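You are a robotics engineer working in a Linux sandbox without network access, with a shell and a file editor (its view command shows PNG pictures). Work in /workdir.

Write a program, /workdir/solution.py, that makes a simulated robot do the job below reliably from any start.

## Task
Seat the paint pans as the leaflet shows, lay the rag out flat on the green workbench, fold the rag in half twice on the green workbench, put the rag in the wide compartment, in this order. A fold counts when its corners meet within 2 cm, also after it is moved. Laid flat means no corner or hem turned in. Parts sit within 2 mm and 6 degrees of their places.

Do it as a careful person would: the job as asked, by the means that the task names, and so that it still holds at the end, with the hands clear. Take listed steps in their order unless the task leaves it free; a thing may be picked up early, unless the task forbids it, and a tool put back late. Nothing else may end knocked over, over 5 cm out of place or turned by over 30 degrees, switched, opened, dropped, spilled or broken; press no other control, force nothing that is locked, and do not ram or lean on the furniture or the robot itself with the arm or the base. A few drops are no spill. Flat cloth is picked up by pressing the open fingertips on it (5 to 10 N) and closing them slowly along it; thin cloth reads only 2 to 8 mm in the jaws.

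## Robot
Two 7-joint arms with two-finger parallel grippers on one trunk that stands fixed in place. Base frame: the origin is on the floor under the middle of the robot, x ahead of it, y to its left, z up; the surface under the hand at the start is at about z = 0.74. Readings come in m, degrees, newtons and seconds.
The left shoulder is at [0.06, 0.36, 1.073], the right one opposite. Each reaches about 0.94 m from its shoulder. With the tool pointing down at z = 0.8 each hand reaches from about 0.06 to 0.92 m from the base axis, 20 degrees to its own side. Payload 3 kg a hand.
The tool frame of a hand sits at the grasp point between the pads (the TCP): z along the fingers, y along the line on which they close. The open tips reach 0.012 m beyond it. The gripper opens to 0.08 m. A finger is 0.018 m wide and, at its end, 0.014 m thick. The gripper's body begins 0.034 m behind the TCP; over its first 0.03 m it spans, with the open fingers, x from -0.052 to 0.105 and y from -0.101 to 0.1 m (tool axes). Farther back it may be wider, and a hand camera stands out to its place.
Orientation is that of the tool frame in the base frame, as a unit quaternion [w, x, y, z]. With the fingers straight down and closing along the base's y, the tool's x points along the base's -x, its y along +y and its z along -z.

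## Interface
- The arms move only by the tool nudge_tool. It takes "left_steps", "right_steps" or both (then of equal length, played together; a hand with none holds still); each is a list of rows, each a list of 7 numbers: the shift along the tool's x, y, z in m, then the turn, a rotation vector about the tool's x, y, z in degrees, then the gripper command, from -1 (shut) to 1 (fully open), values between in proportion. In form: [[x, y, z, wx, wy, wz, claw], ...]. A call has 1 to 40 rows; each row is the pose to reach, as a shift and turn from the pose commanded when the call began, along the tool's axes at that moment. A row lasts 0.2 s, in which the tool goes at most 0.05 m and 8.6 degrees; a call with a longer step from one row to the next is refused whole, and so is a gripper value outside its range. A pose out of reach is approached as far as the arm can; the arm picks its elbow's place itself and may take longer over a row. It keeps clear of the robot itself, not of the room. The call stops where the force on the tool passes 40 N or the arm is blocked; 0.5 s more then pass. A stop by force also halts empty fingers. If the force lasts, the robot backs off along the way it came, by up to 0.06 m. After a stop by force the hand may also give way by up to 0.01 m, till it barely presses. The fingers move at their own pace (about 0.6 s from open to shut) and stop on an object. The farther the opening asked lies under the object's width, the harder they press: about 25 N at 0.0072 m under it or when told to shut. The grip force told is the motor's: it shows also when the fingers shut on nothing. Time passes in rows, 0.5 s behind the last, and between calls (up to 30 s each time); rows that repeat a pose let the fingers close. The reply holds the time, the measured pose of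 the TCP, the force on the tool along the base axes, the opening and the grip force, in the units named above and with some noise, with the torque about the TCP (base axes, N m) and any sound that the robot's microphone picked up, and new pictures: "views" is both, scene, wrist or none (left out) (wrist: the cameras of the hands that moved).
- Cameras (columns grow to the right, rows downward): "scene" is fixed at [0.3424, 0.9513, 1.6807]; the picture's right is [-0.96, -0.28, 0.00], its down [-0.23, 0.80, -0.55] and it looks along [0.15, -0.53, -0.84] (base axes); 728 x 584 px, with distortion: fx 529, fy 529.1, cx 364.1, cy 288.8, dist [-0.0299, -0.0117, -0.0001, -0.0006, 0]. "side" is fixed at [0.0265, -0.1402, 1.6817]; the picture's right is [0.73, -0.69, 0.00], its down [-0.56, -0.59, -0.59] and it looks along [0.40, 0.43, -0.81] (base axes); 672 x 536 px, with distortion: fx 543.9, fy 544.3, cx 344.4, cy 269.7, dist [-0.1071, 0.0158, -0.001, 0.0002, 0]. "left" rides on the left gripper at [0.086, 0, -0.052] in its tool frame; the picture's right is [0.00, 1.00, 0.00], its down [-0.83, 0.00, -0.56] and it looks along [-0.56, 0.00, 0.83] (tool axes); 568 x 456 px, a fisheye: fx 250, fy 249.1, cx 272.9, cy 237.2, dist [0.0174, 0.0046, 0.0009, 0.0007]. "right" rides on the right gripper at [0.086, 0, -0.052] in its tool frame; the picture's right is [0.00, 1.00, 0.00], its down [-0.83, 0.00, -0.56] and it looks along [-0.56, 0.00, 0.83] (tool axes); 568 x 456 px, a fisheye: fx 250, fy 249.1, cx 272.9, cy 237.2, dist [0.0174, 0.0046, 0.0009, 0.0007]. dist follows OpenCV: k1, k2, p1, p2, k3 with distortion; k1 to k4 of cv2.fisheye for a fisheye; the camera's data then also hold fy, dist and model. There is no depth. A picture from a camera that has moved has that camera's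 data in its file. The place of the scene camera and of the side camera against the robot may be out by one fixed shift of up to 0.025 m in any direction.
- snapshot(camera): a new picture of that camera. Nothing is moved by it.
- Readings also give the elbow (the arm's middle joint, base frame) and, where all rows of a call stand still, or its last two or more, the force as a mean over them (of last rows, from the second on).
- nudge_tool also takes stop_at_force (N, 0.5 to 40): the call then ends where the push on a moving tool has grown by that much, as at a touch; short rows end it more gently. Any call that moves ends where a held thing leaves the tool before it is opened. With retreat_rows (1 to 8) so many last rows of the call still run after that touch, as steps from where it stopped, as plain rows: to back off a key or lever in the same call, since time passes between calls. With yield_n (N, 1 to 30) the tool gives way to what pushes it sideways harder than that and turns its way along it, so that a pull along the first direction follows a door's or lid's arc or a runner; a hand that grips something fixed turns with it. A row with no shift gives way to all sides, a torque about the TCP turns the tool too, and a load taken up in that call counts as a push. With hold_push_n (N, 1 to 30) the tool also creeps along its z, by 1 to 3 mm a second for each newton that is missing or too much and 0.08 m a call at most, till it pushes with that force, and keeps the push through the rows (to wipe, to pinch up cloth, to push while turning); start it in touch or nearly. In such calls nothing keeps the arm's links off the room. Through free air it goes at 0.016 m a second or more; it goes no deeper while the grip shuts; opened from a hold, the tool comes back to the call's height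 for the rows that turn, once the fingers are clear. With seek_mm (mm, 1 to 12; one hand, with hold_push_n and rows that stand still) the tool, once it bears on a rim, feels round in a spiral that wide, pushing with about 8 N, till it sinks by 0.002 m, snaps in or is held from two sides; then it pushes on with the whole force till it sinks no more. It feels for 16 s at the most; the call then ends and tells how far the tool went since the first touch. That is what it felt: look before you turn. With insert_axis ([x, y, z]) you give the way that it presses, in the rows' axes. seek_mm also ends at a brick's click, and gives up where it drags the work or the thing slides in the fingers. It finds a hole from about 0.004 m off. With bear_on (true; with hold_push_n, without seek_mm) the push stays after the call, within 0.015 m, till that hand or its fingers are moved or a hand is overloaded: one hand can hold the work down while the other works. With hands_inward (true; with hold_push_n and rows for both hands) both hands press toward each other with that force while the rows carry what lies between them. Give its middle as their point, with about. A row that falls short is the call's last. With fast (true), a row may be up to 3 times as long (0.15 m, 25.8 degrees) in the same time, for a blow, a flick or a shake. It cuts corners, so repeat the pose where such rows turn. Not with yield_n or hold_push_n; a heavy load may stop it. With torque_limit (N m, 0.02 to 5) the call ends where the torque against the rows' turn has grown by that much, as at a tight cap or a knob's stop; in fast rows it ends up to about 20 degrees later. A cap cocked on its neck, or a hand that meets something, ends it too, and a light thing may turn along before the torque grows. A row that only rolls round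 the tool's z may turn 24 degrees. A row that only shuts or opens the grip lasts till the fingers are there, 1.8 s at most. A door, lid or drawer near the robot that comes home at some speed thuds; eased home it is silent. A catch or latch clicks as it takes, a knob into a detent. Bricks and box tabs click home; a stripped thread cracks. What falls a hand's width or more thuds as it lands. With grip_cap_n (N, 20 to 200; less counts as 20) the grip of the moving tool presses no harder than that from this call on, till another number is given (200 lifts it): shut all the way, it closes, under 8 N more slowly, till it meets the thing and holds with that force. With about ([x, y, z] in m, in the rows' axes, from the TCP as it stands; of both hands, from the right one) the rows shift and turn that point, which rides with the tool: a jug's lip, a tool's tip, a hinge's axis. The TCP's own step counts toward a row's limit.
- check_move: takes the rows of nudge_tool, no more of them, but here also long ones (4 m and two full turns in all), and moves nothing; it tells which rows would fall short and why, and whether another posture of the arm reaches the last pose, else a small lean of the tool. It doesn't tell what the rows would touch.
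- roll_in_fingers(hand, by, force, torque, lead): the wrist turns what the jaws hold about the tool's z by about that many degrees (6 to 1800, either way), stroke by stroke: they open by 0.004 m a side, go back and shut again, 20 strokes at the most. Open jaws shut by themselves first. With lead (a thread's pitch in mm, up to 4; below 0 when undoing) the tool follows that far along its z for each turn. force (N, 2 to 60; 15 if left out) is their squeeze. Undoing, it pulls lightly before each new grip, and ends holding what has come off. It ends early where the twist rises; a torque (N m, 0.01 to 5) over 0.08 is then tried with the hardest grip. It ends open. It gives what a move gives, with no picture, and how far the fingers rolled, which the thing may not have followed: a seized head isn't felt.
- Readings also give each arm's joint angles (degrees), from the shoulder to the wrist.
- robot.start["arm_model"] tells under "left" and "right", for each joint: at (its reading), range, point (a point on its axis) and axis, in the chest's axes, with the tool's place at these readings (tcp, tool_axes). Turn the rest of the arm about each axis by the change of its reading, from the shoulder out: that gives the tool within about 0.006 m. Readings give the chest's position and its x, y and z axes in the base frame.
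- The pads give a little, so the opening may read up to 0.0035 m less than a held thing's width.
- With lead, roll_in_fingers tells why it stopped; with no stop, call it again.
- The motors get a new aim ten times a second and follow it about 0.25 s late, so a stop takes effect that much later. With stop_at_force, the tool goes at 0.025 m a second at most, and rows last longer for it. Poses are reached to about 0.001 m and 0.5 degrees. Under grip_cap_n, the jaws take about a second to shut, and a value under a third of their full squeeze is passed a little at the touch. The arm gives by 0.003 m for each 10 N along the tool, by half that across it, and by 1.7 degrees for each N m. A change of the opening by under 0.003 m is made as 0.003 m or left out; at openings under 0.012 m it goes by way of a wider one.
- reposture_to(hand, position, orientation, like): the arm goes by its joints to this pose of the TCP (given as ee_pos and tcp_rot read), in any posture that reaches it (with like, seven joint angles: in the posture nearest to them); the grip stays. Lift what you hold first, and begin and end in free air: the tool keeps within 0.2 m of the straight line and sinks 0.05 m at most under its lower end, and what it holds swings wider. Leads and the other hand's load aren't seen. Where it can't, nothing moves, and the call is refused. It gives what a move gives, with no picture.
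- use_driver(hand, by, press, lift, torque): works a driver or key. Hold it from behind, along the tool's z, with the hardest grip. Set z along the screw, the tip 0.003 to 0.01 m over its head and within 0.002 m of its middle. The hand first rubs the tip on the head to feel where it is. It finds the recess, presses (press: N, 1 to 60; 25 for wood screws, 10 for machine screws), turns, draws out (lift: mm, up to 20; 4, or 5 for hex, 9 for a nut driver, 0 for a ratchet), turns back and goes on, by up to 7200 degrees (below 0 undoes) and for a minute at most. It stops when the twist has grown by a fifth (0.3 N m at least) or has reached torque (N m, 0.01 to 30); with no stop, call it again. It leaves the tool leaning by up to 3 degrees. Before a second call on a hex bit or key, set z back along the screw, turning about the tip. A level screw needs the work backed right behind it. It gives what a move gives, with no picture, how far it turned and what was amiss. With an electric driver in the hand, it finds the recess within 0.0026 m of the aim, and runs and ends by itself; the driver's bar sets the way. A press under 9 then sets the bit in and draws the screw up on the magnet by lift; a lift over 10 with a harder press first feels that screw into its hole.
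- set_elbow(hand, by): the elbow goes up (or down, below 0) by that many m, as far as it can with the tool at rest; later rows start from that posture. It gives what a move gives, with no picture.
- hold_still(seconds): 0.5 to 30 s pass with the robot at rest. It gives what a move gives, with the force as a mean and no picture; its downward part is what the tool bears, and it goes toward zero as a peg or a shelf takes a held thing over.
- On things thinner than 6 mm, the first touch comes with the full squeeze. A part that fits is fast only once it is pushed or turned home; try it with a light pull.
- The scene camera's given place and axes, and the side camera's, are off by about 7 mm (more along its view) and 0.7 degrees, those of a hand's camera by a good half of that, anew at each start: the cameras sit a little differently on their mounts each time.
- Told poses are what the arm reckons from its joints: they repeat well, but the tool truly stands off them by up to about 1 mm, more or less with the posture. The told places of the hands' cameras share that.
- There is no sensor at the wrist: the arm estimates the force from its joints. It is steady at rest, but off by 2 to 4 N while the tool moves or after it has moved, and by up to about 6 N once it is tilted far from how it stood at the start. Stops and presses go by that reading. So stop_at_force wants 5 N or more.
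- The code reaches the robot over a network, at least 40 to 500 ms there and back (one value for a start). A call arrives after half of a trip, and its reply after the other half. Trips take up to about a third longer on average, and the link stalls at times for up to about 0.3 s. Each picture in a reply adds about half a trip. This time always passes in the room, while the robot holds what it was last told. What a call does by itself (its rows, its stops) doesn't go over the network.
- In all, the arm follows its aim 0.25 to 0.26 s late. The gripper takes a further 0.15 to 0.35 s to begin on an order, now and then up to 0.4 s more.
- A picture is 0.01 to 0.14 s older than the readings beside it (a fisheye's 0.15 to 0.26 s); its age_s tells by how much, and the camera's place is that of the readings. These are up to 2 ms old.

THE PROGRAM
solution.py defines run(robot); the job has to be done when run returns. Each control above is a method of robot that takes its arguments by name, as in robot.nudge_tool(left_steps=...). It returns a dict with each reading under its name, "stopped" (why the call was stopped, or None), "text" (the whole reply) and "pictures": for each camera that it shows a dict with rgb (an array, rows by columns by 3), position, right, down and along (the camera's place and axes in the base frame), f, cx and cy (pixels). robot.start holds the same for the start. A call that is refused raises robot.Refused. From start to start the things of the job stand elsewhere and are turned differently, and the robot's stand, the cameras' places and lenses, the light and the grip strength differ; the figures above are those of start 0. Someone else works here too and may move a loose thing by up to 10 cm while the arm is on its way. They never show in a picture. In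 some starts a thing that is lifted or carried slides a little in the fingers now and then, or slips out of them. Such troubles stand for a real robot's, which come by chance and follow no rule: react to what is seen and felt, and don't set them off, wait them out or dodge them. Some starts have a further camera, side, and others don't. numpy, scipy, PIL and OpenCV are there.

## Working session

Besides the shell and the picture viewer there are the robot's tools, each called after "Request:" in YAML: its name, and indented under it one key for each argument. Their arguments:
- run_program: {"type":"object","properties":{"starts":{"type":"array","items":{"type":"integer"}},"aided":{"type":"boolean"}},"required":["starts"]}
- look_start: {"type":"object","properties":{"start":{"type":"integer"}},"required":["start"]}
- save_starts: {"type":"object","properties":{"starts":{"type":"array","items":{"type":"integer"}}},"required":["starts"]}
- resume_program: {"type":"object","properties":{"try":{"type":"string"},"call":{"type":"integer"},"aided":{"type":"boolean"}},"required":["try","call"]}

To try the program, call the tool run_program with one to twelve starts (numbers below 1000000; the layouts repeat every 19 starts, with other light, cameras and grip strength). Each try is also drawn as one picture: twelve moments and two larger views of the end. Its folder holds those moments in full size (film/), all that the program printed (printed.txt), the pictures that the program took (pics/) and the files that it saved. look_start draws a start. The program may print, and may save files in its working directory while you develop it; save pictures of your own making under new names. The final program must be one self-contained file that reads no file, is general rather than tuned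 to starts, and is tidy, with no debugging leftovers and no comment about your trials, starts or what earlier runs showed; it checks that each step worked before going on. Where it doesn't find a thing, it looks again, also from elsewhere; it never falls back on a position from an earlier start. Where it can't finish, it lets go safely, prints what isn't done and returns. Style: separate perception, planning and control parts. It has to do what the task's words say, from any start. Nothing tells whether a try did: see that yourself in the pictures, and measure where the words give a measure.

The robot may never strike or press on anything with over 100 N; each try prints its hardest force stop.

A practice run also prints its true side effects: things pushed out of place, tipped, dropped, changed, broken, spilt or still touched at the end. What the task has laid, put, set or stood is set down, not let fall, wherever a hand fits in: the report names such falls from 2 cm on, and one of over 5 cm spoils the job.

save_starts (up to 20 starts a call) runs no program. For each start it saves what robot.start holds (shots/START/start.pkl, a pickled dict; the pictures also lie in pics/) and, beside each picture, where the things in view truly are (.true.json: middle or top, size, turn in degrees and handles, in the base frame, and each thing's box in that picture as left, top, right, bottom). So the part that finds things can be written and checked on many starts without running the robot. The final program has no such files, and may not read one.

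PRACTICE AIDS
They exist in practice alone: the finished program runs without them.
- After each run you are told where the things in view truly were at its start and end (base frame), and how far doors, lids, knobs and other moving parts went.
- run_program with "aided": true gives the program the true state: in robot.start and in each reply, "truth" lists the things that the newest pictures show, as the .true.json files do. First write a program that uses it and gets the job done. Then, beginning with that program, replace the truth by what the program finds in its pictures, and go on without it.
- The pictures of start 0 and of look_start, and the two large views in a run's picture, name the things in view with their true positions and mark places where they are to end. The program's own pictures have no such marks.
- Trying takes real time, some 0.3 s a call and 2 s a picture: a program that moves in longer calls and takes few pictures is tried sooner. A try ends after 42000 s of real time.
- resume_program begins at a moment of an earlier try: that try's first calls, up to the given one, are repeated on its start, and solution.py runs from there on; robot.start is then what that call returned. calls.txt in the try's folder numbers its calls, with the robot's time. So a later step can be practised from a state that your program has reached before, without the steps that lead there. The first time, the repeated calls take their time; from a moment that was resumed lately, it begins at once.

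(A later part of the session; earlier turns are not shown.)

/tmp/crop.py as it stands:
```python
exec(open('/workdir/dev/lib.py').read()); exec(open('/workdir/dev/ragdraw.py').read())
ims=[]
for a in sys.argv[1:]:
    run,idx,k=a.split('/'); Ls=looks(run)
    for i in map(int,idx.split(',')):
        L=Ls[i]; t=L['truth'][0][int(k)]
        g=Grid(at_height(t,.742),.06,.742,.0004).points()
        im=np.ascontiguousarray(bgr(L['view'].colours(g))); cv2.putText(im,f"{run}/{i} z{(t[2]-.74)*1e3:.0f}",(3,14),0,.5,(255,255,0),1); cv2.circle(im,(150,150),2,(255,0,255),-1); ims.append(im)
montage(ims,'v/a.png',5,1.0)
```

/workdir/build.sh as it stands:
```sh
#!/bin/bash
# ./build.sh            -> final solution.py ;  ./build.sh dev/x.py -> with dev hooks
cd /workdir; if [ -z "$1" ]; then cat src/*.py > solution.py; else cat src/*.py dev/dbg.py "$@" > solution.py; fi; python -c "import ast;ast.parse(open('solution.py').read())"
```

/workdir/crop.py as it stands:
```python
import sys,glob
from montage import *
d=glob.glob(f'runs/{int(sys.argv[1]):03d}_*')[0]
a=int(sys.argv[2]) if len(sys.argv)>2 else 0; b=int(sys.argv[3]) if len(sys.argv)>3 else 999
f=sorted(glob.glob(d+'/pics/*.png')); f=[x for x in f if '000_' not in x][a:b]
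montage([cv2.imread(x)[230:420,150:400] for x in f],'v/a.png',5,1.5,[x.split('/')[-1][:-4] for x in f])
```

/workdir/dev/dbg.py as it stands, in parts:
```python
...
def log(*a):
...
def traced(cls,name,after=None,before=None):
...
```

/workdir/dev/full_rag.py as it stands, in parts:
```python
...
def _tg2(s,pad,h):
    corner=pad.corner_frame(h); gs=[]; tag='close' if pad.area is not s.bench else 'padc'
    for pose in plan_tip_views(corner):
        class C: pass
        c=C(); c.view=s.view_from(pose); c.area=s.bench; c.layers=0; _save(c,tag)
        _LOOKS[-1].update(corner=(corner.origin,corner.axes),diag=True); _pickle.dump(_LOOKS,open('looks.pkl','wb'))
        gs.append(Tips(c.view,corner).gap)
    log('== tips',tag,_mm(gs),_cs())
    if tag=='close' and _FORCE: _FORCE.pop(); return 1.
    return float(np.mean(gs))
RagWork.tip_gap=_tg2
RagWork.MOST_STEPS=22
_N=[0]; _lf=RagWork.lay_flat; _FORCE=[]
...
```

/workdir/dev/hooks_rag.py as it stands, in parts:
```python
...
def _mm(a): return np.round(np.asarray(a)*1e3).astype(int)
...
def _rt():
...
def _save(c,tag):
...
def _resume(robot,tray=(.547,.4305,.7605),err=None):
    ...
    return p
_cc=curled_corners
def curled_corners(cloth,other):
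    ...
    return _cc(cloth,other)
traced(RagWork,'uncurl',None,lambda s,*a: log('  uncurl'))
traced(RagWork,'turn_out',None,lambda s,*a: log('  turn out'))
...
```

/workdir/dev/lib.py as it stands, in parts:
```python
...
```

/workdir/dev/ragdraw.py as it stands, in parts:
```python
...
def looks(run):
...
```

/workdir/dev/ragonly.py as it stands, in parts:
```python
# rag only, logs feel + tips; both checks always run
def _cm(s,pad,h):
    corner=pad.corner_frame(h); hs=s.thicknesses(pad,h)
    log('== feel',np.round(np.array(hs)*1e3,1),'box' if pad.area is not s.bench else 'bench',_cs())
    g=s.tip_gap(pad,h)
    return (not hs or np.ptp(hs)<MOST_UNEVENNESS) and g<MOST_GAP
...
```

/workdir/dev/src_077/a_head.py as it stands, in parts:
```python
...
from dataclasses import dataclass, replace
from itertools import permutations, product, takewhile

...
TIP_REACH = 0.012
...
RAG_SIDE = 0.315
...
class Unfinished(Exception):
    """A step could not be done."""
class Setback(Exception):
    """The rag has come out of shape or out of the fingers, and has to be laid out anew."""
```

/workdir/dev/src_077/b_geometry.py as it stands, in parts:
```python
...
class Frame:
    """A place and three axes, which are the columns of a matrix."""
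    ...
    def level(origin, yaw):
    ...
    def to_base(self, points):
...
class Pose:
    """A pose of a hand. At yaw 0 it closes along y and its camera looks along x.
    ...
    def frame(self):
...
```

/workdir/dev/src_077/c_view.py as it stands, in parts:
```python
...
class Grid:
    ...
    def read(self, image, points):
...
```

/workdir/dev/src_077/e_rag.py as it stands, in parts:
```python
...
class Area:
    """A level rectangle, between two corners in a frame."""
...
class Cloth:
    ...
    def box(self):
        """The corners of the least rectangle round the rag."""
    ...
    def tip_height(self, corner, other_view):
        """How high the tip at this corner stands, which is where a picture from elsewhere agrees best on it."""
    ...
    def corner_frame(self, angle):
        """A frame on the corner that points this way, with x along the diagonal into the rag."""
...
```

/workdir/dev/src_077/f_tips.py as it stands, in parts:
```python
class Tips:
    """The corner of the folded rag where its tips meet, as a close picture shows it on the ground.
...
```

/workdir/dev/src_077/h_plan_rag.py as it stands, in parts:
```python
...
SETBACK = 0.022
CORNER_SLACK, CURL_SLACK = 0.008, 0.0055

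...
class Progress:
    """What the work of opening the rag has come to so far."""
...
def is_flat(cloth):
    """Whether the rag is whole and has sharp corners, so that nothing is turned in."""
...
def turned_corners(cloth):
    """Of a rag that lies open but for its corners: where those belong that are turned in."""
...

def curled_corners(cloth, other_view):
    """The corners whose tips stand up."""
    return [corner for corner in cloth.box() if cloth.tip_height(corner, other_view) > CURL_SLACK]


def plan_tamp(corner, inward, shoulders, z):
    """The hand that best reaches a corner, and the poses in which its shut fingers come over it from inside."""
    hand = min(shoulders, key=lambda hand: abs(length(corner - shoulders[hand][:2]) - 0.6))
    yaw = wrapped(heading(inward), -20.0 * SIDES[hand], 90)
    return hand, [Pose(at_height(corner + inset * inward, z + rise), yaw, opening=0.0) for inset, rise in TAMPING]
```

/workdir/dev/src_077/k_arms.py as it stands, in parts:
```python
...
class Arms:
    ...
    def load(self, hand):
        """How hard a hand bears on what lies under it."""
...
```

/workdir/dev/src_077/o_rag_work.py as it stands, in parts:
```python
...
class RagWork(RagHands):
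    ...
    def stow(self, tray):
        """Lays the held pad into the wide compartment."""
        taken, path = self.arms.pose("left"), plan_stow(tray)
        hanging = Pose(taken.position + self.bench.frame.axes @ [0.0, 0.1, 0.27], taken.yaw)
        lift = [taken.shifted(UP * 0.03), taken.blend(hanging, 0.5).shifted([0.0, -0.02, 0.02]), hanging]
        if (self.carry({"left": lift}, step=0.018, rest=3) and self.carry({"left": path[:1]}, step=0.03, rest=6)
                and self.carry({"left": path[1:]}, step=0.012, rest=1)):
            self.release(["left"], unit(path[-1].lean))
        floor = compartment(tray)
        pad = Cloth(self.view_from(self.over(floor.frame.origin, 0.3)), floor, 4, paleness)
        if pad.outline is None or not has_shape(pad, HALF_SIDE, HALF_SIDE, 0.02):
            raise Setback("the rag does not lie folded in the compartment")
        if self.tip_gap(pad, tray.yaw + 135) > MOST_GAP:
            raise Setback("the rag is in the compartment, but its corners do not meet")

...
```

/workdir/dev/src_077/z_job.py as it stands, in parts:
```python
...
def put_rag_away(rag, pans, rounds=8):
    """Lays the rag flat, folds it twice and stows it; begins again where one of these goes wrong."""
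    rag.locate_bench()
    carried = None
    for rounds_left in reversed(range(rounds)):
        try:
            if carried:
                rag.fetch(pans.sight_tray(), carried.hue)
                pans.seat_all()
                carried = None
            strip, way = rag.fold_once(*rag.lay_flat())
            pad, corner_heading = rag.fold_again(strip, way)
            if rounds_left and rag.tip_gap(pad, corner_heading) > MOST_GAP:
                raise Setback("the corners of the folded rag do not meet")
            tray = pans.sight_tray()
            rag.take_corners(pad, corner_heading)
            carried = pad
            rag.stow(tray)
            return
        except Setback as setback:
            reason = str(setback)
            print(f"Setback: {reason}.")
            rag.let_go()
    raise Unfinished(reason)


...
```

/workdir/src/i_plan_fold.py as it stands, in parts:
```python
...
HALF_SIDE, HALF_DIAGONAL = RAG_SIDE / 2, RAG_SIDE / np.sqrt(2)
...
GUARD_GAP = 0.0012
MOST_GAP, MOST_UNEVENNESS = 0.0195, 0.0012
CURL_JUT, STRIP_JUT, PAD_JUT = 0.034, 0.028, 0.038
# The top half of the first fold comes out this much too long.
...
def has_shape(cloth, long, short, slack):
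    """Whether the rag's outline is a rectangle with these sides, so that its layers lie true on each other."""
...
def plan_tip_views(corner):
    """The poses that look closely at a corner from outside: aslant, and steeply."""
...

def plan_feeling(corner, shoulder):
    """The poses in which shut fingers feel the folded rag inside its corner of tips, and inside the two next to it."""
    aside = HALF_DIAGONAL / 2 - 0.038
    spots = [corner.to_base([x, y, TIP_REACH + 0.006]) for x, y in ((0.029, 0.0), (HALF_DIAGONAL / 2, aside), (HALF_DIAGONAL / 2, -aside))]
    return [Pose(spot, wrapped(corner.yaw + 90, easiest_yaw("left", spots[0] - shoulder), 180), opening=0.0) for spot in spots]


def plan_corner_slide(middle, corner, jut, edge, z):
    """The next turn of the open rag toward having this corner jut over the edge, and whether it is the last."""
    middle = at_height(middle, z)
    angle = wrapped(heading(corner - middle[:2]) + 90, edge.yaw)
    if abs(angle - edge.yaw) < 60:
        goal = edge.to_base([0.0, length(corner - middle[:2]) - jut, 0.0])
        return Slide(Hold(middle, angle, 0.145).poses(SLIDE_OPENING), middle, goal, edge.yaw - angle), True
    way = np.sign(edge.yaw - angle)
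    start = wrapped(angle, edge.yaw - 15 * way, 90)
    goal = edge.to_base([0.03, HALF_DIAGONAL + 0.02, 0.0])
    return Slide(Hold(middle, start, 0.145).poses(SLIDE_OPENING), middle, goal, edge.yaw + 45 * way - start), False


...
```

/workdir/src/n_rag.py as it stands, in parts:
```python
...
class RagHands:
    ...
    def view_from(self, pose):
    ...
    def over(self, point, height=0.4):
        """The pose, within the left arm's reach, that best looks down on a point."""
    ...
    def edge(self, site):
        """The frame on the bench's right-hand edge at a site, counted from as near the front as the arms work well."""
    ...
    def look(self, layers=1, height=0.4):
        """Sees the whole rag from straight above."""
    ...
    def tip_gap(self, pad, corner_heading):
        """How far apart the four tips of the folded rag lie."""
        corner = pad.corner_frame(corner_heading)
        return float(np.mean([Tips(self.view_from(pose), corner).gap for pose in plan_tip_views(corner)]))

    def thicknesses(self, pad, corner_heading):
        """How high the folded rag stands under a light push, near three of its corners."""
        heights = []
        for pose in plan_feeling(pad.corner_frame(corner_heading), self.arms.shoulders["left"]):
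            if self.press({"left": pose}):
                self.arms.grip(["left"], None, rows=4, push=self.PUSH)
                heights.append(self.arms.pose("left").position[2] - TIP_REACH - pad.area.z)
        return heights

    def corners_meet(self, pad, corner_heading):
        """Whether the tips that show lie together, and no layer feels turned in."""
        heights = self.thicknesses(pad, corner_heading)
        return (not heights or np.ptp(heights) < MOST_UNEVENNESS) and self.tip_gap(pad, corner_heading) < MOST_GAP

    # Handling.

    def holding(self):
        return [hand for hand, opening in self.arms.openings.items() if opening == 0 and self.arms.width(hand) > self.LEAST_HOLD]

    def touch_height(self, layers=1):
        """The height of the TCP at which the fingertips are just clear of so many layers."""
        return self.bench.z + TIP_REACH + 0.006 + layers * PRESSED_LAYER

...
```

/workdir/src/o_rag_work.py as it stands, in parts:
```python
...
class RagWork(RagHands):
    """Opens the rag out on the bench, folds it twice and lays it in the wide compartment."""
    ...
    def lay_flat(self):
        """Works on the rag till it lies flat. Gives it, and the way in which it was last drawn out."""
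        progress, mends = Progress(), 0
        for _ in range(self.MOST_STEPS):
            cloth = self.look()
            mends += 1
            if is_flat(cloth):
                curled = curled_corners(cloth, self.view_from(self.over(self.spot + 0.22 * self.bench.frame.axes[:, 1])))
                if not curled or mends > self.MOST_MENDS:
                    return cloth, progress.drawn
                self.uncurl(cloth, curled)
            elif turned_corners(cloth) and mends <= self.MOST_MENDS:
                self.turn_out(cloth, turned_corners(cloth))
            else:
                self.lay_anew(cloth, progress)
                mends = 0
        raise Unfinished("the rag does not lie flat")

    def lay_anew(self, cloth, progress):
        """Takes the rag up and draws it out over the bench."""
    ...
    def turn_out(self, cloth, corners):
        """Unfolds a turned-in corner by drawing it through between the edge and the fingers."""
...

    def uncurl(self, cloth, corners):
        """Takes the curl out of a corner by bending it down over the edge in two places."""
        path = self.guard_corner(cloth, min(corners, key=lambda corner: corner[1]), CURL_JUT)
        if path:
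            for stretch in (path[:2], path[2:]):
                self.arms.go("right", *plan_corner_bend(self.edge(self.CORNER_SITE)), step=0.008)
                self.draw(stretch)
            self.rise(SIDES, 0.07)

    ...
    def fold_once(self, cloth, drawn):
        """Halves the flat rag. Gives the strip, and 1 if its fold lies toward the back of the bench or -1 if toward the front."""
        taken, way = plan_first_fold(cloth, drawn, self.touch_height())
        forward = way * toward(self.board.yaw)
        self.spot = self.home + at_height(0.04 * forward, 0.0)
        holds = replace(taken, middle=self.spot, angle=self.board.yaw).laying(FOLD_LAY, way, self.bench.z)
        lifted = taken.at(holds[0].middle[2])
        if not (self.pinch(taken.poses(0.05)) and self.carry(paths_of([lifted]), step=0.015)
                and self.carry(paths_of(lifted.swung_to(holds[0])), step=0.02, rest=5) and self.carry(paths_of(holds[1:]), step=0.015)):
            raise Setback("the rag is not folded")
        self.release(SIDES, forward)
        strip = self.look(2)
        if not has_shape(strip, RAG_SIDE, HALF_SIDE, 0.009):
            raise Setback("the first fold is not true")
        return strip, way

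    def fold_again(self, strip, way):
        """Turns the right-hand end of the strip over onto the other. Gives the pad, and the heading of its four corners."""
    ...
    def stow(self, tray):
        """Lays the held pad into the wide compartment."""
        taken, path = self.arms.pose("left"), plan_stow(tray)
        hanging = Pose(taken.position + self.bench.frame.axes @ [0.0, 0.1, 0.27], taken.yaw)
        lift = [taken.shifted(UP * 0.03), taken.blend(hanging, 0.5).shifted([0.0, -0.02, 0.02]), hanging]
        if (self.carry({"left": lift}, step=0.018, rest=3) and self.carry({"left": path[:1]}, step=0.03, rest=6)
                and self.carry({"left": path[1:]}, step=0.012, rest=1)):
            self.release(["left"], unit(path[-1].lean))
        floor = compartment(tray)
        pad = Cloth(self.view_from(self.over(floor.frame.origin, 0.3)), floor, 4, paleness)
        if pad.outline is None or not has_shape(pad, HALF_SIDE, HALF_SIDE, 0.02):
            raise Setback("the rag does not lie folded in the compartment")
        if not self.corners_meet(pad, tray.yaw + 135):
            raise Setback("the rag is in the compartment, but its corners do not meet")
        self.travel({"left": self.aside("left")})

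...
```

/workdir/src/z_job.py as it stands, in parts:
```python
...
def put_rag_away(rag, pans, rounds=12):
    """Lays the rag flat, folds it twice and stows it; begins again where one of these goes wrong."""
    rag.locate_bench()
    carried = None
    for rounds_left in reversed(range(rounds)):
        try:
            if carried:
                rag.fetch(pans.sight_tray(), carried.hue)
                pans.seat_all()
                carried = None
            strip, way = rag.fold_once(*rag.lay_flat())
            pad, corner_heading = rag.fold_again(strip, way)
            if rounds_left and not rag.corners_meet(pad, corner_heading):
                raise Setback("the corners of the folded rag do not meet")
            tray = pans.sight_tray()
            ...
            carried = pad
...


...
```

```bash
cd /workdir
cp -r src dev/src_081
python - <<'E'
import re
def sub(f,a,b):
    s=open(f).read(); assert s.count(a)==1,(f,a); open(f,'w').write(s.replace(a,b))
s=open('src/n_rag.py').read()
i=s.index('    def thicknesses('); j=s.index('    # Handling.')
s=s[:i]+s[j:]
open('src/n_rag.py','w').write(s)
sub('src/n_rag.py','''        return float(np.mean([Tips(self.view_from(pose), corner).gap for pose in plan_tip_views(corner)]))
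''','''        gaps = [Tips(self.view_from(pose), corner).gap for pose in plan_tip_views(corner)]
        return float(max(np.mean(gaps), max(gaps) - VIEW_SLACK))

    def tip_heights(self, cloth, corners):
        """How high the tips at these corners stand, by a second look from the side."""
        view = self.view_from(self.over(self.spot + 0.22 * self.bench.frame.axes[:, 1]))
        return np.array([cloth.tip_height(corner, view) for corner in corners])
''')
s=open('src/i_plan_fold.py').read()
i=s.index('def plan_feeling('); j=s.index('def plan_corner_slide(')
open('src/i_plan_fold.py','w').write(s[:i]+s[j:])
sub('src/i_plan_fold.py','MOST_GAP, MOST_UNEVENNESS = 0.0195, 0.0012\n','# How far apart the tips of the folded rag may seem, and how much farther in a single view.\nMOST_GAP, VIEW_SLACK = 0.0195, 0.009\n')
sub('src/i_plan_fold.py','CURL_JUT, STRIP_JUT, PAD_JUT = 0.034, 0.028, 0.038','CURL_JUTS, STRIP_JUT, PAD_JUT = (0.034, 0.052), 0.028, 0.038')
s=open('src/h_plan_rag.py').read()
i=s.index('def curled_corners('); j=s.index('def plan_tamp(')
open('src/h_plan_rag.py','w').write(s[:i]+s[j:])
sub('src/h_plan_rag.py','CORNER_SLACK, CURL_SLACK = 0.008, 0.0055','# How blunt a corner may be, and how high its tip may stand on the open and on the once folded rag.\nCORNER_SLACK, CURL_SLACK, STRIP_CURL_SLACK = 0.008, 0.0055, 0.0075')
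s=open('src/o_rag_work.py').read()
i=s.index('        progress, mends = Progress(), 0'); j=s.index('        raise Unfinished("the rag does not lie flat")')
s=s[:i]+'''        progress, mends, juts = Progress(), 0, cycle(CURL_JUTS)
        for steps_left in reversed(range(self.MOST_STEPS)):
            cloth, curled = self.look(), []
            if is_flat(cloth):
                curled = list(cloth.box()[self.tip_heights(cloth, cloth.box()) > CURL_SLACK])
                if not curled or steps_left < 2 * self.MOST_MENDS:
                    return cloth, progress.drawn
            mends += 1
            if mends > self.MOST_MENDS or not (curled or turned_corners(cloth)):
                self.lay_anew(cloth, progress)
                mends = 0
            elif curled:
                self.uncurl(cloth, curled, next(juts))
            else:
                self.turn_out(cloth, turned_corners(cloth))
'''+s[j:]
open('src/o_rag_work.py','w').write(s)
sub('src/o_rag_work.py','def uncurl(self, cloth, corners):','def uncurl(self, cloth, corners, jut):')
sub('src/o_rag_work.py','corner[1]), CURL_JUT)','corner[1]), jut)')
sub('src/o_rag_work.py','if not self.corners_meet(pad, tray.yaw + 135):','if self.tip_gap(pad, tray.yaw + 135) > MOST_GAP:')
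sub('src/z_job.py','if rounds_left and not rag.corners_meet(pad, corner_heading):','if rounds_left and rag.tip_gap(pad, corner_heading) > MOST_GAP:')
sub('src/a_head.py','import permutations,','import cycle, permutations,')
E
python - <<'E'
s=open('/workdir/dev/hooks_rag.py').read()
i=s.index('_cc=curled_corners'); j=s.index("traced(RagWork,'uncurl'")
s=s[:i]+'''_vf=RagWork.view_from
def _vf2(s,p):
    s._v=_vf(s,p); return s._v
RagWork.view_from=_vf2
def _th(s,r,cloth,b):
    T=_rt()[0]
    class C: pass
    c=C(); c.view=s._v; c.area=cloth.area; c.layers=0; _save(c,'other')
    log('  curls est',_mm(r),'true',None if T is None else _mm([T[np.linalg.norm(T[:,:2]-k,axis=1)<.04,2].max(initial=.7)-.74 for k in b]))
traced(RagWork,'tip_heights',_th)
'''+s[j:]
s=s.replace("log('  uncurl')","log('  uncurl',a[-1])").replace("return float(np.mean(gs))","return float(max(np.mean(gs),max(gs)-VIEW_SLACK))")
open('/workdir/dev/hooks_rag.py','w').write(s)
s=open('/workdir/dev/ragonly.py').read()
i=s.index('def _cm('); j=s.index('_ga0=')
open('/workdir/dev/ragonly.py','w').write(s[j:])
E
python - <<'E'
import pickle
L=pickle.load(open('/workdir/runs/081_start106/looks.pkl','rb'))
print([ (i,l['call'],l['tag']) for i,l in enumerate(L)][:12], L[7]['err'].tolist(), L[7]['bench'])
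E
cat > /tmp/strip_test.py <<'E'
exec(open('/workdir/dev/lib.py').read()); exec(open('/workdir/dev/ragdraw.py').read())
# tip height on the strip: first L2 look against the second (after the slide is no use) -> only lists what exists
for d in sorted(glob.glob('/workdir/runs/059_start*')):
    Ls=looks('59:'+d.split('start')[-1]); print(d[-3:],[(l['tag'],l['layers']) for l in Ls if l['layers']!=1][:14])
E
python /tmp/strip_test.py | head -4; cat dev/close.py | head -30
```

```text
[(0, 15, 'look'), (1, 32, 'look'), (2, 47, 'look'), (3, 63, 'look'), (4, 72, 'look'), (5, 91, 'look'), (6, 93, 'other'), (7, 115, 'look'), (8, 117, 'other'), (9, 138, 'look'), (10, 140, 'other'), (11, 161, 'look')] [-0.002036556053132556, -0.0013711578612300513, 0.000993575093602039, -0.013321184615057088, 0.41939604475745296, -0.16105340672422627] (array([0.54748703, 0.29965672, 0.73931713]), array([[ 0.99997378, -0.00724113,  0.        ],
       [ 0.00724113,  0.99997378,  0.        ],
       [ 0.        ,  0.        ,  1.        ]]), array([-0.26681064, -0.49197191]), array([0.55017245, 0.        ]))
t57 [('flatc', 0), ('flatc', 0), ('flatc', 0), ('flatc', 0), ('look', 2), ('stripc', 0), ('stripc', 0), ('look', 2), ('look', 4), ('look', 4), ('padc', 0), ('padc', 0), ('look', 4), ('== stowed', 4)]
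t58 [('flatc', 0), ('flatc', 0), ('flatc', 0), ('flatc', 0), ('look', 2), ('stripc', 0), ('stripc', 0), ('look', 2), ('look', 4), ('look', 4), ('padc', 0), ('padc', 0), ('look', 4), ('look', 4)]
t59 [('flatc', 0), ('flatc', 0), ('flatc', 0), ('flatc', 0), ('flatc', 0), ('flatc', 0), ('flatc', 0), ('flatc', 0), ('look', 2), ('stripc', 0), ('stripc', 0), ('look', 2), ('look', 4), ('look', 4)]
t61 [('flatc', 0), ('flatc', 0), ('flatc', 0), ('flatc', 0), ('flatc', 0), ('flatc', 0), ('flatc', 0), ('flatc', 0), ('look', 2), ('stripc', 0), ('stripc', 0), ('look', 2), ('look', 4), ('look', 4)]
def _shot(s,pose,tag,frame):
    class C: pass
    c=C(); c.view=s.view_from(pose); c.area=s.bench; c.layers=0; _save(c,tag)
    _LOOKS[-1]['corner']=(frame.origin,frame.axes); _pickle.dump(_LOOKS,open('looks.pkl','wb'))
def _cframe(cloth,head,z):
    q=cloth.quad(); k=int(np.argmax(q@toward(head)))
    return Frame.level(at_height(q[k],z),heading(unit(q[k-1]-q[k])+unit(q[(k+1)%4]-q[k]))-45)
def _pair(s,f,tag):
    yaw=wrapped(f.yaw+45,-90)
    for pitch,dist in ((-15,.125),(26,.15)): _shot(s,viewpoint(f.to_base([.006,.006,.004]),yaw,pitch,dist),tag,f)
_fo=RagWork.fold_once
def _fo2(s,cloth,drawn):
    for h in (135,45,-45,-135):
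        f=_cframe(cloth,h,s.bench.z+.002); _shot(s,s.over(f.origin,.17),'flatc',f)
    strip,way=_fo(s,cloth,drawn)
    for h in (90+45*way,-90-45*way):
        f=_cframe(strip,h,s.bench.z+.002); _shot(s,s.over(f.to_base([.006,.006,0]),.16),'stripc',f)
    return strip,way
RagWork.fold_once=_fo2
_fa=RagWork.fold_again
def _fa2(s,strip,way):
    pad,h=_fa(s,strip,way); _pair(s,_cframe(pad,h,s.bench.z+.002),'padc'); log('== pad',_cs()); return pad,h
RagWork.fold_again=_fa2
_stow=RagWork.stow
def _stow2(s,tray):
    try: _stow(s,tray)
    except Setback:
        if _rt()[0] is None or _rt()[0][:,1].min()<tray.origin[1]+.09: raise
    floor=compartment(tray); pad=Cloth(s.arms.look('left'),floor,4,paleness)
    _pair(s,_cframe(pad,135,floor.z+.002),'close')
```

```bash
cd /workdir && python - <<'E'
def sub(f,a,b):
    s=open(f).read(); assert s.count(a)==1,(f,a); open(f,'w').write(s.replace(a,b))
sub('src/o_rag_work.py','''        if not has_shape(strip, RAG_SIDE, HALF_SIDE, 0.009):
            raise Setback("the first fold is not true")
''','''        if not has_shape(strip, RAG_SIDE, HALF_SIDE, 0.009):
            raise Setback("the first fold is not true")
        if self.tip_heights(strip, [strip.corner_frame(self.board.yaw - 90 - 45 * way).origin[:2]])[0] > STRIP_CURL_SLACK:
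            raise Setback("a corner stands up that the second fold would tuck in")
''')
E
cat > /tmp/run.py <<'E'
def run(robot):
    arms,r=_resume(robot,(.5475,.4322,.7598),[-0.002036556053132556, -0.0013711578612300513, 0.000993575093602039, -0.013321184615057088, 0.41939604475745296, -0.16105340672422627])
    r.bench=Area(Frame.level([0.54748703, 0.29965672, 0.73931713],.415),np.array([-0.26681064, -0.49197191]),np.array([.55,0]))
    r.spot=np.array([.568,.054,.7393])
    for jut in (.052,.034,.052,.044,None):
        c=r.look(); h=r.tip_heights(c,c.box())
        if h.max()<CURL_SLACK or not jut: break
        r.uncurl(c,list(c.box()[h>CURL_SLACK]),jut)
E
./build.sh dev/hooks_rag.py /tmp/run.py
```

```text
(no output)
```

Request:
resume_program:
  try: "081_start106"
  call: 115
  aided: true

```text
start 106: the program ran to its end; ended at 449 s after 104 calls; force stops 0; side effects: none; picture: runs/082_start106/film.png
truly, at the start (base frame, m): yellow paint pan middle [0.416, 0.613, 0.756], turned -150.0 degrees; orange paint pan middle [0.329, 0.762, 0.756], turned 90.0 degrees; red paint pan middle [0.408, 0.466, 0.756], turned 0.0 degrees; pink paint pan middle [0.345, 0.384, 0.756], turned 2.0 degrees; purple paint pan middle [0.345, 0.712, 0.756], turned -3.0 degrees; blue paint pan middle [0.408, 0.384, 0.756], turned 3.0 degrees; teal paint pan middle [0.4, 0.536, 0.756], turned 23.0 degrees; green paint pan middle [0.345, 0.466, 0.756], turned -1.0 degrees; brown paint pan middle [0.311, 0.554, 0.754], turned 61.0 degrees; black paint pan middle [0.356, 0.628, 0.756], turned -94.0 degrees; rag middle [0.589, 0.05, 0.765], its own corners [[0.624, 0.074, 0.741], [0.547, 0.141, 0.748], [0.611, 0.038, 0.792], [0.593, -0.097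, 0.741]], 24% lying open; green workbench top [0.707, 0.518, 0.74], turned 90.0 degrees; wide compartment top [0.577, 0.641, 0.755], turned 90.0 degrees; paint board middle [0.515, 0.548, 0.75], turned -90.0 degrees; sketch box middle [0.577, 0.548, 0.761], turned -90.0 degrees
truly, at the end (base frame, m): yellow paint pan middle [0.416, 0.613, 0.756], turned -150.0 degrees; orange paint pan middle [0.329, 0.762, 0.756], turned 90.0 degrees; red paint pan middle [0.408, 0.466, 0.756], turned 0.0 degrees; pink paint pan middle [0.345, 0.384, 0.756], turned 2.0 degrees; purple paint pan middle [0.345, 0.712, 0.756], turned -3.0 degrees; blue paint pan middle [0.408, 0.384, 0.756], turned 3.0 degrees; teal paint pan middle [0.4, 0.536, 0.756], turned 23.0 degrees; green paint pan middle [0.345, 0.466, 0.756], turned -1.0 degrees; brown paint pan middle [0.311, 0.554, 0.754], turned 61.0 degrees; black paint pan middle [0.356, 0.628, 0.756], turned -94.0 degrees; rag middle [0.568, 0.051, 0.741], its own corners [[0.347, 0.048, 0.741], [0.57, -0.168, 0.749], [0.788, 0.05, 0.741], [0.573, 0.268, 0.741]], 100% lying open; green workbench top [0.707, 0.518, 0.74], turned 90.0 degrees; wide compartment top [0.577, 0.641, 0.755], turned 90.0 degrees; sketch box middle [0.577, 0.548, 0.761], turned -90.0 degrees; paint leaflet middle [0.843, 0.553, 0.873], turned -94.0 degrees; blue t-shirt middle [0.765, -0.329, 0.735], its own corners (two of the hem, then the upper outer ends) [[0.77, -0.248, 0.702], [0.788, -0.324, 0.701], [0.667, -0.345, 0.701], [0.838, -0.268, 0.703]], the middle of its top edge [0.712, -0.421, 0.702], 17% lying open
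```

```bash
cd /workdir; cut -c1-170 runs/082_start106/log.txt; git status 2>/dev/null | head -3; sed -n 14,36p src/o_rag_work.py
```

```text
[2] look 0 L1 size 1.00 [319 311 312 313]  open 1.0 0.752 ears FLAT [4 1 3 5] z [ 1 12  1  1] t 269
[4]   curls est [ 1 10  1  4] true [ 1 12  1  1]
[4]   uncurl 0.052
[4]   slide [568  56] [568 -19] -0
[17]   draw [-7.8, 40.0, 28.3, 121.2, -39.8, 28.1, -38.5]
[20]   draw [-9.2, 39.4, 28.1, 122.4, -39.8, 27.4, -39.7]
[27] look 2 L1 size 1.00 [319 310 312 312]  open 1.0 0.751 ears FLAT [3 1 3 6] z [1 9 1 1] t 312
[29]   curls est [1 7 1 3] true [1 9 1 1]
[29]   uncurl 0.034
[29]   slide [570  55] [568  -1] 0
[43]   draw [-4.6, 37.6, 23.4, 123.2, -34.2, 25.6, -43.6]
[46]   draw [-5.9, 37.1, 23.2, 124.1, -34.2, 25.1, -44.8]
[51] look 4 L1 size 1.00 [319 310 312 312]  open 1.0 0.751 ears FLAT [3 2 3 5] z [ 1 10  1  1] t 355
[53]   curls est [1 7 1 4] true [ 1 10  1  1]
[53]   uncurl 0.052
[53]   slide [568  55] [568 -19] 0
[66]   draw [1.0, 37.3, 20.1, 122.2, -29.2, 25.2, -45.4]
[69]   draw [-0.3, 36.9, 20.0, 123.1, -29.2, 24.5, -46.5]
[76] look 6 L1 size 1.00 [318 311 312 313]  open 1.0 0.751 ears FLAT [4 1 3 5] z [ 1 10  1  1] t 399
[78]   curls est [0 7 0 3] true [ 1 10  1  1]
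[78]   uncurl 0.044
[78]   slide [568  55] [568 -11] 0
[92]   draw [3.1, 36.2, 17.3, 123.4, -26.0, 23.9, -48.3]
[95]   draw [1.8, 35.9, 17.3, 124.0, -26.0, 23.5, -49.5]
[102] look 8 L1 size 1.00 [318 312 312 312]  open 1.0 0.751 ears FLAT [3 2 2 5] z [1 9 1 1] t 446
[104]   curls est [1 7 0 3] true [1 9 1 1]
    # Opening the rag out.

    def lay_flat(self):
        """Works on the rag till it lies flat. Gives it, and the way in which it was last drawn out."""
        progress, mends, juts = Progress(), 0, cycle(CURL_JUTS)
        for steps_left in reversed(range(self.MOST_STEPS)):
            cloth, curled = self.look(), []
            if is_flat(cloth):
                curled = list(cloth.box()[self.tip_heights(cloth, cloth.box()) > CURL_SLACK])
                if not curled or steps_left < 2 * self.MOST_MENDS:
                    return cloth, progress.drawn
            mends += 1
            if mends > self.MOST_MENDS or not (curled or turned_corners(cloth)):
                self.lay_anew(cloth, progress)
                mends = 0
            elif curled:
                self.uncurl(cloth, curled, next(juts))
            else:
                self.turn_out(cloth, turned_corners(cloth))
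        raise Unfinished("the rag does not lie flat")

    def lay_anew(self, cloth, progress):
        """Takes the rag up and draws it out over the bench."""
```

```bash
cd /workdir && cat > /tmp/run.py <<'E'
_D=[.006]
def plan_corner_bend(edge):
    return [Pose(edge.to_base([0.0, -0.0145, TIP_REACH + height]), edge.yaw + 90) for height in (0.006, -_D[0], -_D[0], 0.025)]
def run(robot):
    arms,r=_resume(robot,(.5475,.4322,.7598),[-0.002036556053132556, -0.0013711578612300513, 0.000993575093602039, -0.013321184615057088, 0.41939604475745296, -0.16105340672422627])
    r.bench=Area(Frame.level([0.54748703, 0.29965672, 0.73931713],.415),np.array([-0.26681064, -0.49197191]),np.array([.55,0]))
    r.spot=np.array([.568,.054,.7393])
    for jut,_D[0] in ((.046,.012),(.046,.018),(None,0)):
        c=r.look(); h=r.tip_heights(c,c.box())
        if h.max()<CURL_SLACK or not jut: break
        r.uncurl(c,list(c.box()[h>CURL_SLACK]),jut)
E
./build.sh dev/hooks_rag.py /tmp/run.py
```

```text
(no output)
```

Request:
resume_program:
  try: "081_start106"
  call: 115
  aided: true

```text
start 106: the program ran to its end; ended at 358 s after 54 calls; force stops 2, the hardest at 54 N; side effects: none; picture: runs/083_start106/film.png
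truly, at the start (base frame, m): yellow paint pan middle [0.416, 0.613, 0.756], turned -150.0 degrees; orange paint pan middle [0.329, 0.762, 0.756], turned 90.0 degrees; red paint pan middle [0.408, 0.466, 0.756], turned 0.0 degrees; pink paint pan middle [0.345, 0.384, 0.756], turned 2.0 degrees; purple paint pan middle [0.345, 0.712, 0.756], turned -3.0 degrees; blue paint pan middle [0.408, 0.384, 0.756], turned 3.0 degrees; teal paint pan middle [0.4, 0.536, 0.756], turned 23.0 degrees; green paint pan middle [0.345, 0.466, 0.756], turned -1.0 degrees; brown paint pan middle [0.311, 0.554, 0.754], turned 61.0 degrees; black paint pan middle [0.356, 0.628, 0.756], turned -94.0 degrees; rag middle [0.589, 0.05, 0.765], its own corners [[0.624, 0.074, 0.741], [0.547, 0.141, 0.748], [0.611, 0.038, 0.792], [0.593, -0.097, 0.741]], 24% lying open; green workbench top [0.707, 0.518, 0.74], turned 90.0 degrees; wide compartment top [0.577, 0.641, 0.755], turned 90.0 degrees; paint board middle [0.515, 0.548, 0.75], turned -90.0 degrees; sketch box middle [0.577, 0.548, 0.761], turned -90.0 degrees
truly, at the end (base frame, m): yellow paint pan middle [0.416, 0.613, 0.756], turned -150.0 degrees; orange paint pan middle [0.329, 0.762, 0.756], turned 90.0 degrees; red paint pan middle [0.408, 0.466, 0.756], turned 0.0 degrees; pink paint pan middle [0.345, 0.384, 0.756], turned 2.0 degrees; purple paint pan middle [0.345, 0.712, 0.756], turned -3.0 degrees; blue paint pan middle [0.408, 0.384, 0.756], turned 3.0 degrees; teal paint pan middle [0.4, 0.536, 0.756], turned 23.0 degrees; green paint pan middle [0.345, 0.466, 0.756], turned -1.0 degrees; brown paint pan middle [0.311, 0.554, 0.754], turned 61.0 degrees; black paint pan middle [0.356, 0.628, 0.756], turned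 -94.0 degrees; rag middle [0.566, 0.079, 0.742], its own corners [[0.356, 0.07, 0.741], [0.561, -0.126, 0.758], [0.779, 0.073, 0.741], [0.57, 0.285, 0.741]], 92% lying open; green workbench top [0.707, 0.518, 0.74], turned 90.0 degrees; wide compartment top [0.577, 0.641, 0.755], turned 90.0 degrees; sketch box middle [0.577, 0.548, 0.761], turned -90.0 degrees; paint leaflet middle [0.843, 0.553, 0.873], turned -94.0 degrees; paint board middle [0.515, 0.548, 0.75], turned -90.0 degrees
```

```bash
cd /workdir; cut -c1-170 runs/083_start106/log.txt; python /tmp/crop.py 83:106/0,1,2,3/1
```

```text
[2] look 0 L1 size 1.00 [319 311 312 313]  open 1.0 0.752 ears FLAT [4 1 4 5] z [ 1 12  1  1] t 269
[4]   curls est [ 1 11  1  4] true [ 1 12  1  1]
[4]   uncurl 0.046
[4]   slide [569  56] [568 -14] -0
[17]   draw [-8.1, 39.6, 28.0, 121.8, -39.7, 28.0, -39.4]
[20]   draw [-9.5, 39.0, 27.8, 122.8, -39.8, 27.3, -40.6]
[27] look 2 L1 size 1.00 [318 311 312 312]  open 1.0 0.751 ears FLAT [3 2 3 5] z [1 8 1 1] t 313
[29]   curls est [1 7 1 4] true [1 8 1 1]
[29]   uncurl 0.046
[29]   slide [568  54] [568 -13] 0
[42]    stopped: in row 7 (right hand): the force on the tool passed its limit at 54 N (the reading
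[42]    FORCE nudge_tool {} [('left', [0.5668, 0.1414, 0.753], [0.8, 0.9, 3.5], [-3.3, 38.1, 23.6, 122.2, -33.8, 26.3, -42.8]), ('right', [0.5725, -0.2061, 0.7542], [-0.3
[42]   draw [-3.3, 38.1, 23.6, 122.2, -33.8, 26.3, -42.8]
[45]    stopped: in row 5 (right hand): the force on the tool passed its limit at 49 N (the reading
[45]    FORCE nudge_tool {} [('left', [0.5672, 0.1563, 0.7531], [-0.9, -0.9, 3.1], [-4.7, 37.5, 23.3, 123.3, -34.0, 25.5, -44.1]), ('right', [0.5714, -0.2063, 0.7547], [-
[45]   draw [-4.7, 37.5, 23.3, 123.3, -34.0, 25.5, -44.1]
[52] look 4 L1 size 0.92 [304 286 300 303]  open 0.92 0.758 ears  t 355
[54]   curls est [ 1 15  1  3] true [ 1 18  1  1]
```

```bash
cd /workdir && python - <<'E'
def sub(f,a,b):
    s=open(f).read(); assert s.count(a)==1,(f,a); open(f,'w').write(s.replace(a,b))
sub('src/h_plan_rag.py','''# How blunt a corner may be, and how high its tip may stand on the open and on the once folded rag.
CORNER_SLACK, CURL_SLACK, STRIP_CURL_SLACK = 0.008, 0.0055, 0.0075''','''# How blunt a corner may be, from what height on its tip is mended, and how high it may stand at the most.
CORNER_SLACK, CURL_SLACK, MOST_CURL = 0.008, 0.0055, 0.0075''')
sub('src/o_rag_work.py','> STRIP_CURL_SLACK:','> MOST_CURL:')
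sub('src/o_rag_work.py','''                curled = list(cloth.box()[self.tip_heights(cloth, cloth.box()) > CURL_SLACK])
''','''                slack = CURL_SLACK if mends < self.MOST_MENDS / 2 else MOST_CURL
                curled = list(cloth.box()[self.tip_heights(cloth, cloth.box()) > slack])
''')
sub('src/i_plan_fold.py','(0.034, 0.052)','(0.034, 0.05)')
E
sed -i 's/MOST_STEPS=22/MOST_STEPS=42/' dev/full_rag.py; cat >> dev/full_rag.py <<'E'
_lk0=RagWork.look; _LK=[0]
def _lk1(s,*a):
    _LK[0]+=1
    if _LK[0]>36: raise Unfinished('dev cap looks')
    return _lk0(s,*a)
RagWork.look=_lk1
E
sed -i 's/MOST_STEPS=42/MOST_STEPS=70/' dev/full_rag.py; ./build.sh dev/hooks_rag.py dev/full_rag.py dev/ragonly.py; python dev/unused.py; python -m pyflakes solution.py 2>/dev/null | head
```

```text
unused ['NAMES', '_', '_T0', '_resume', '_tg']
undefined ['trouble']
```

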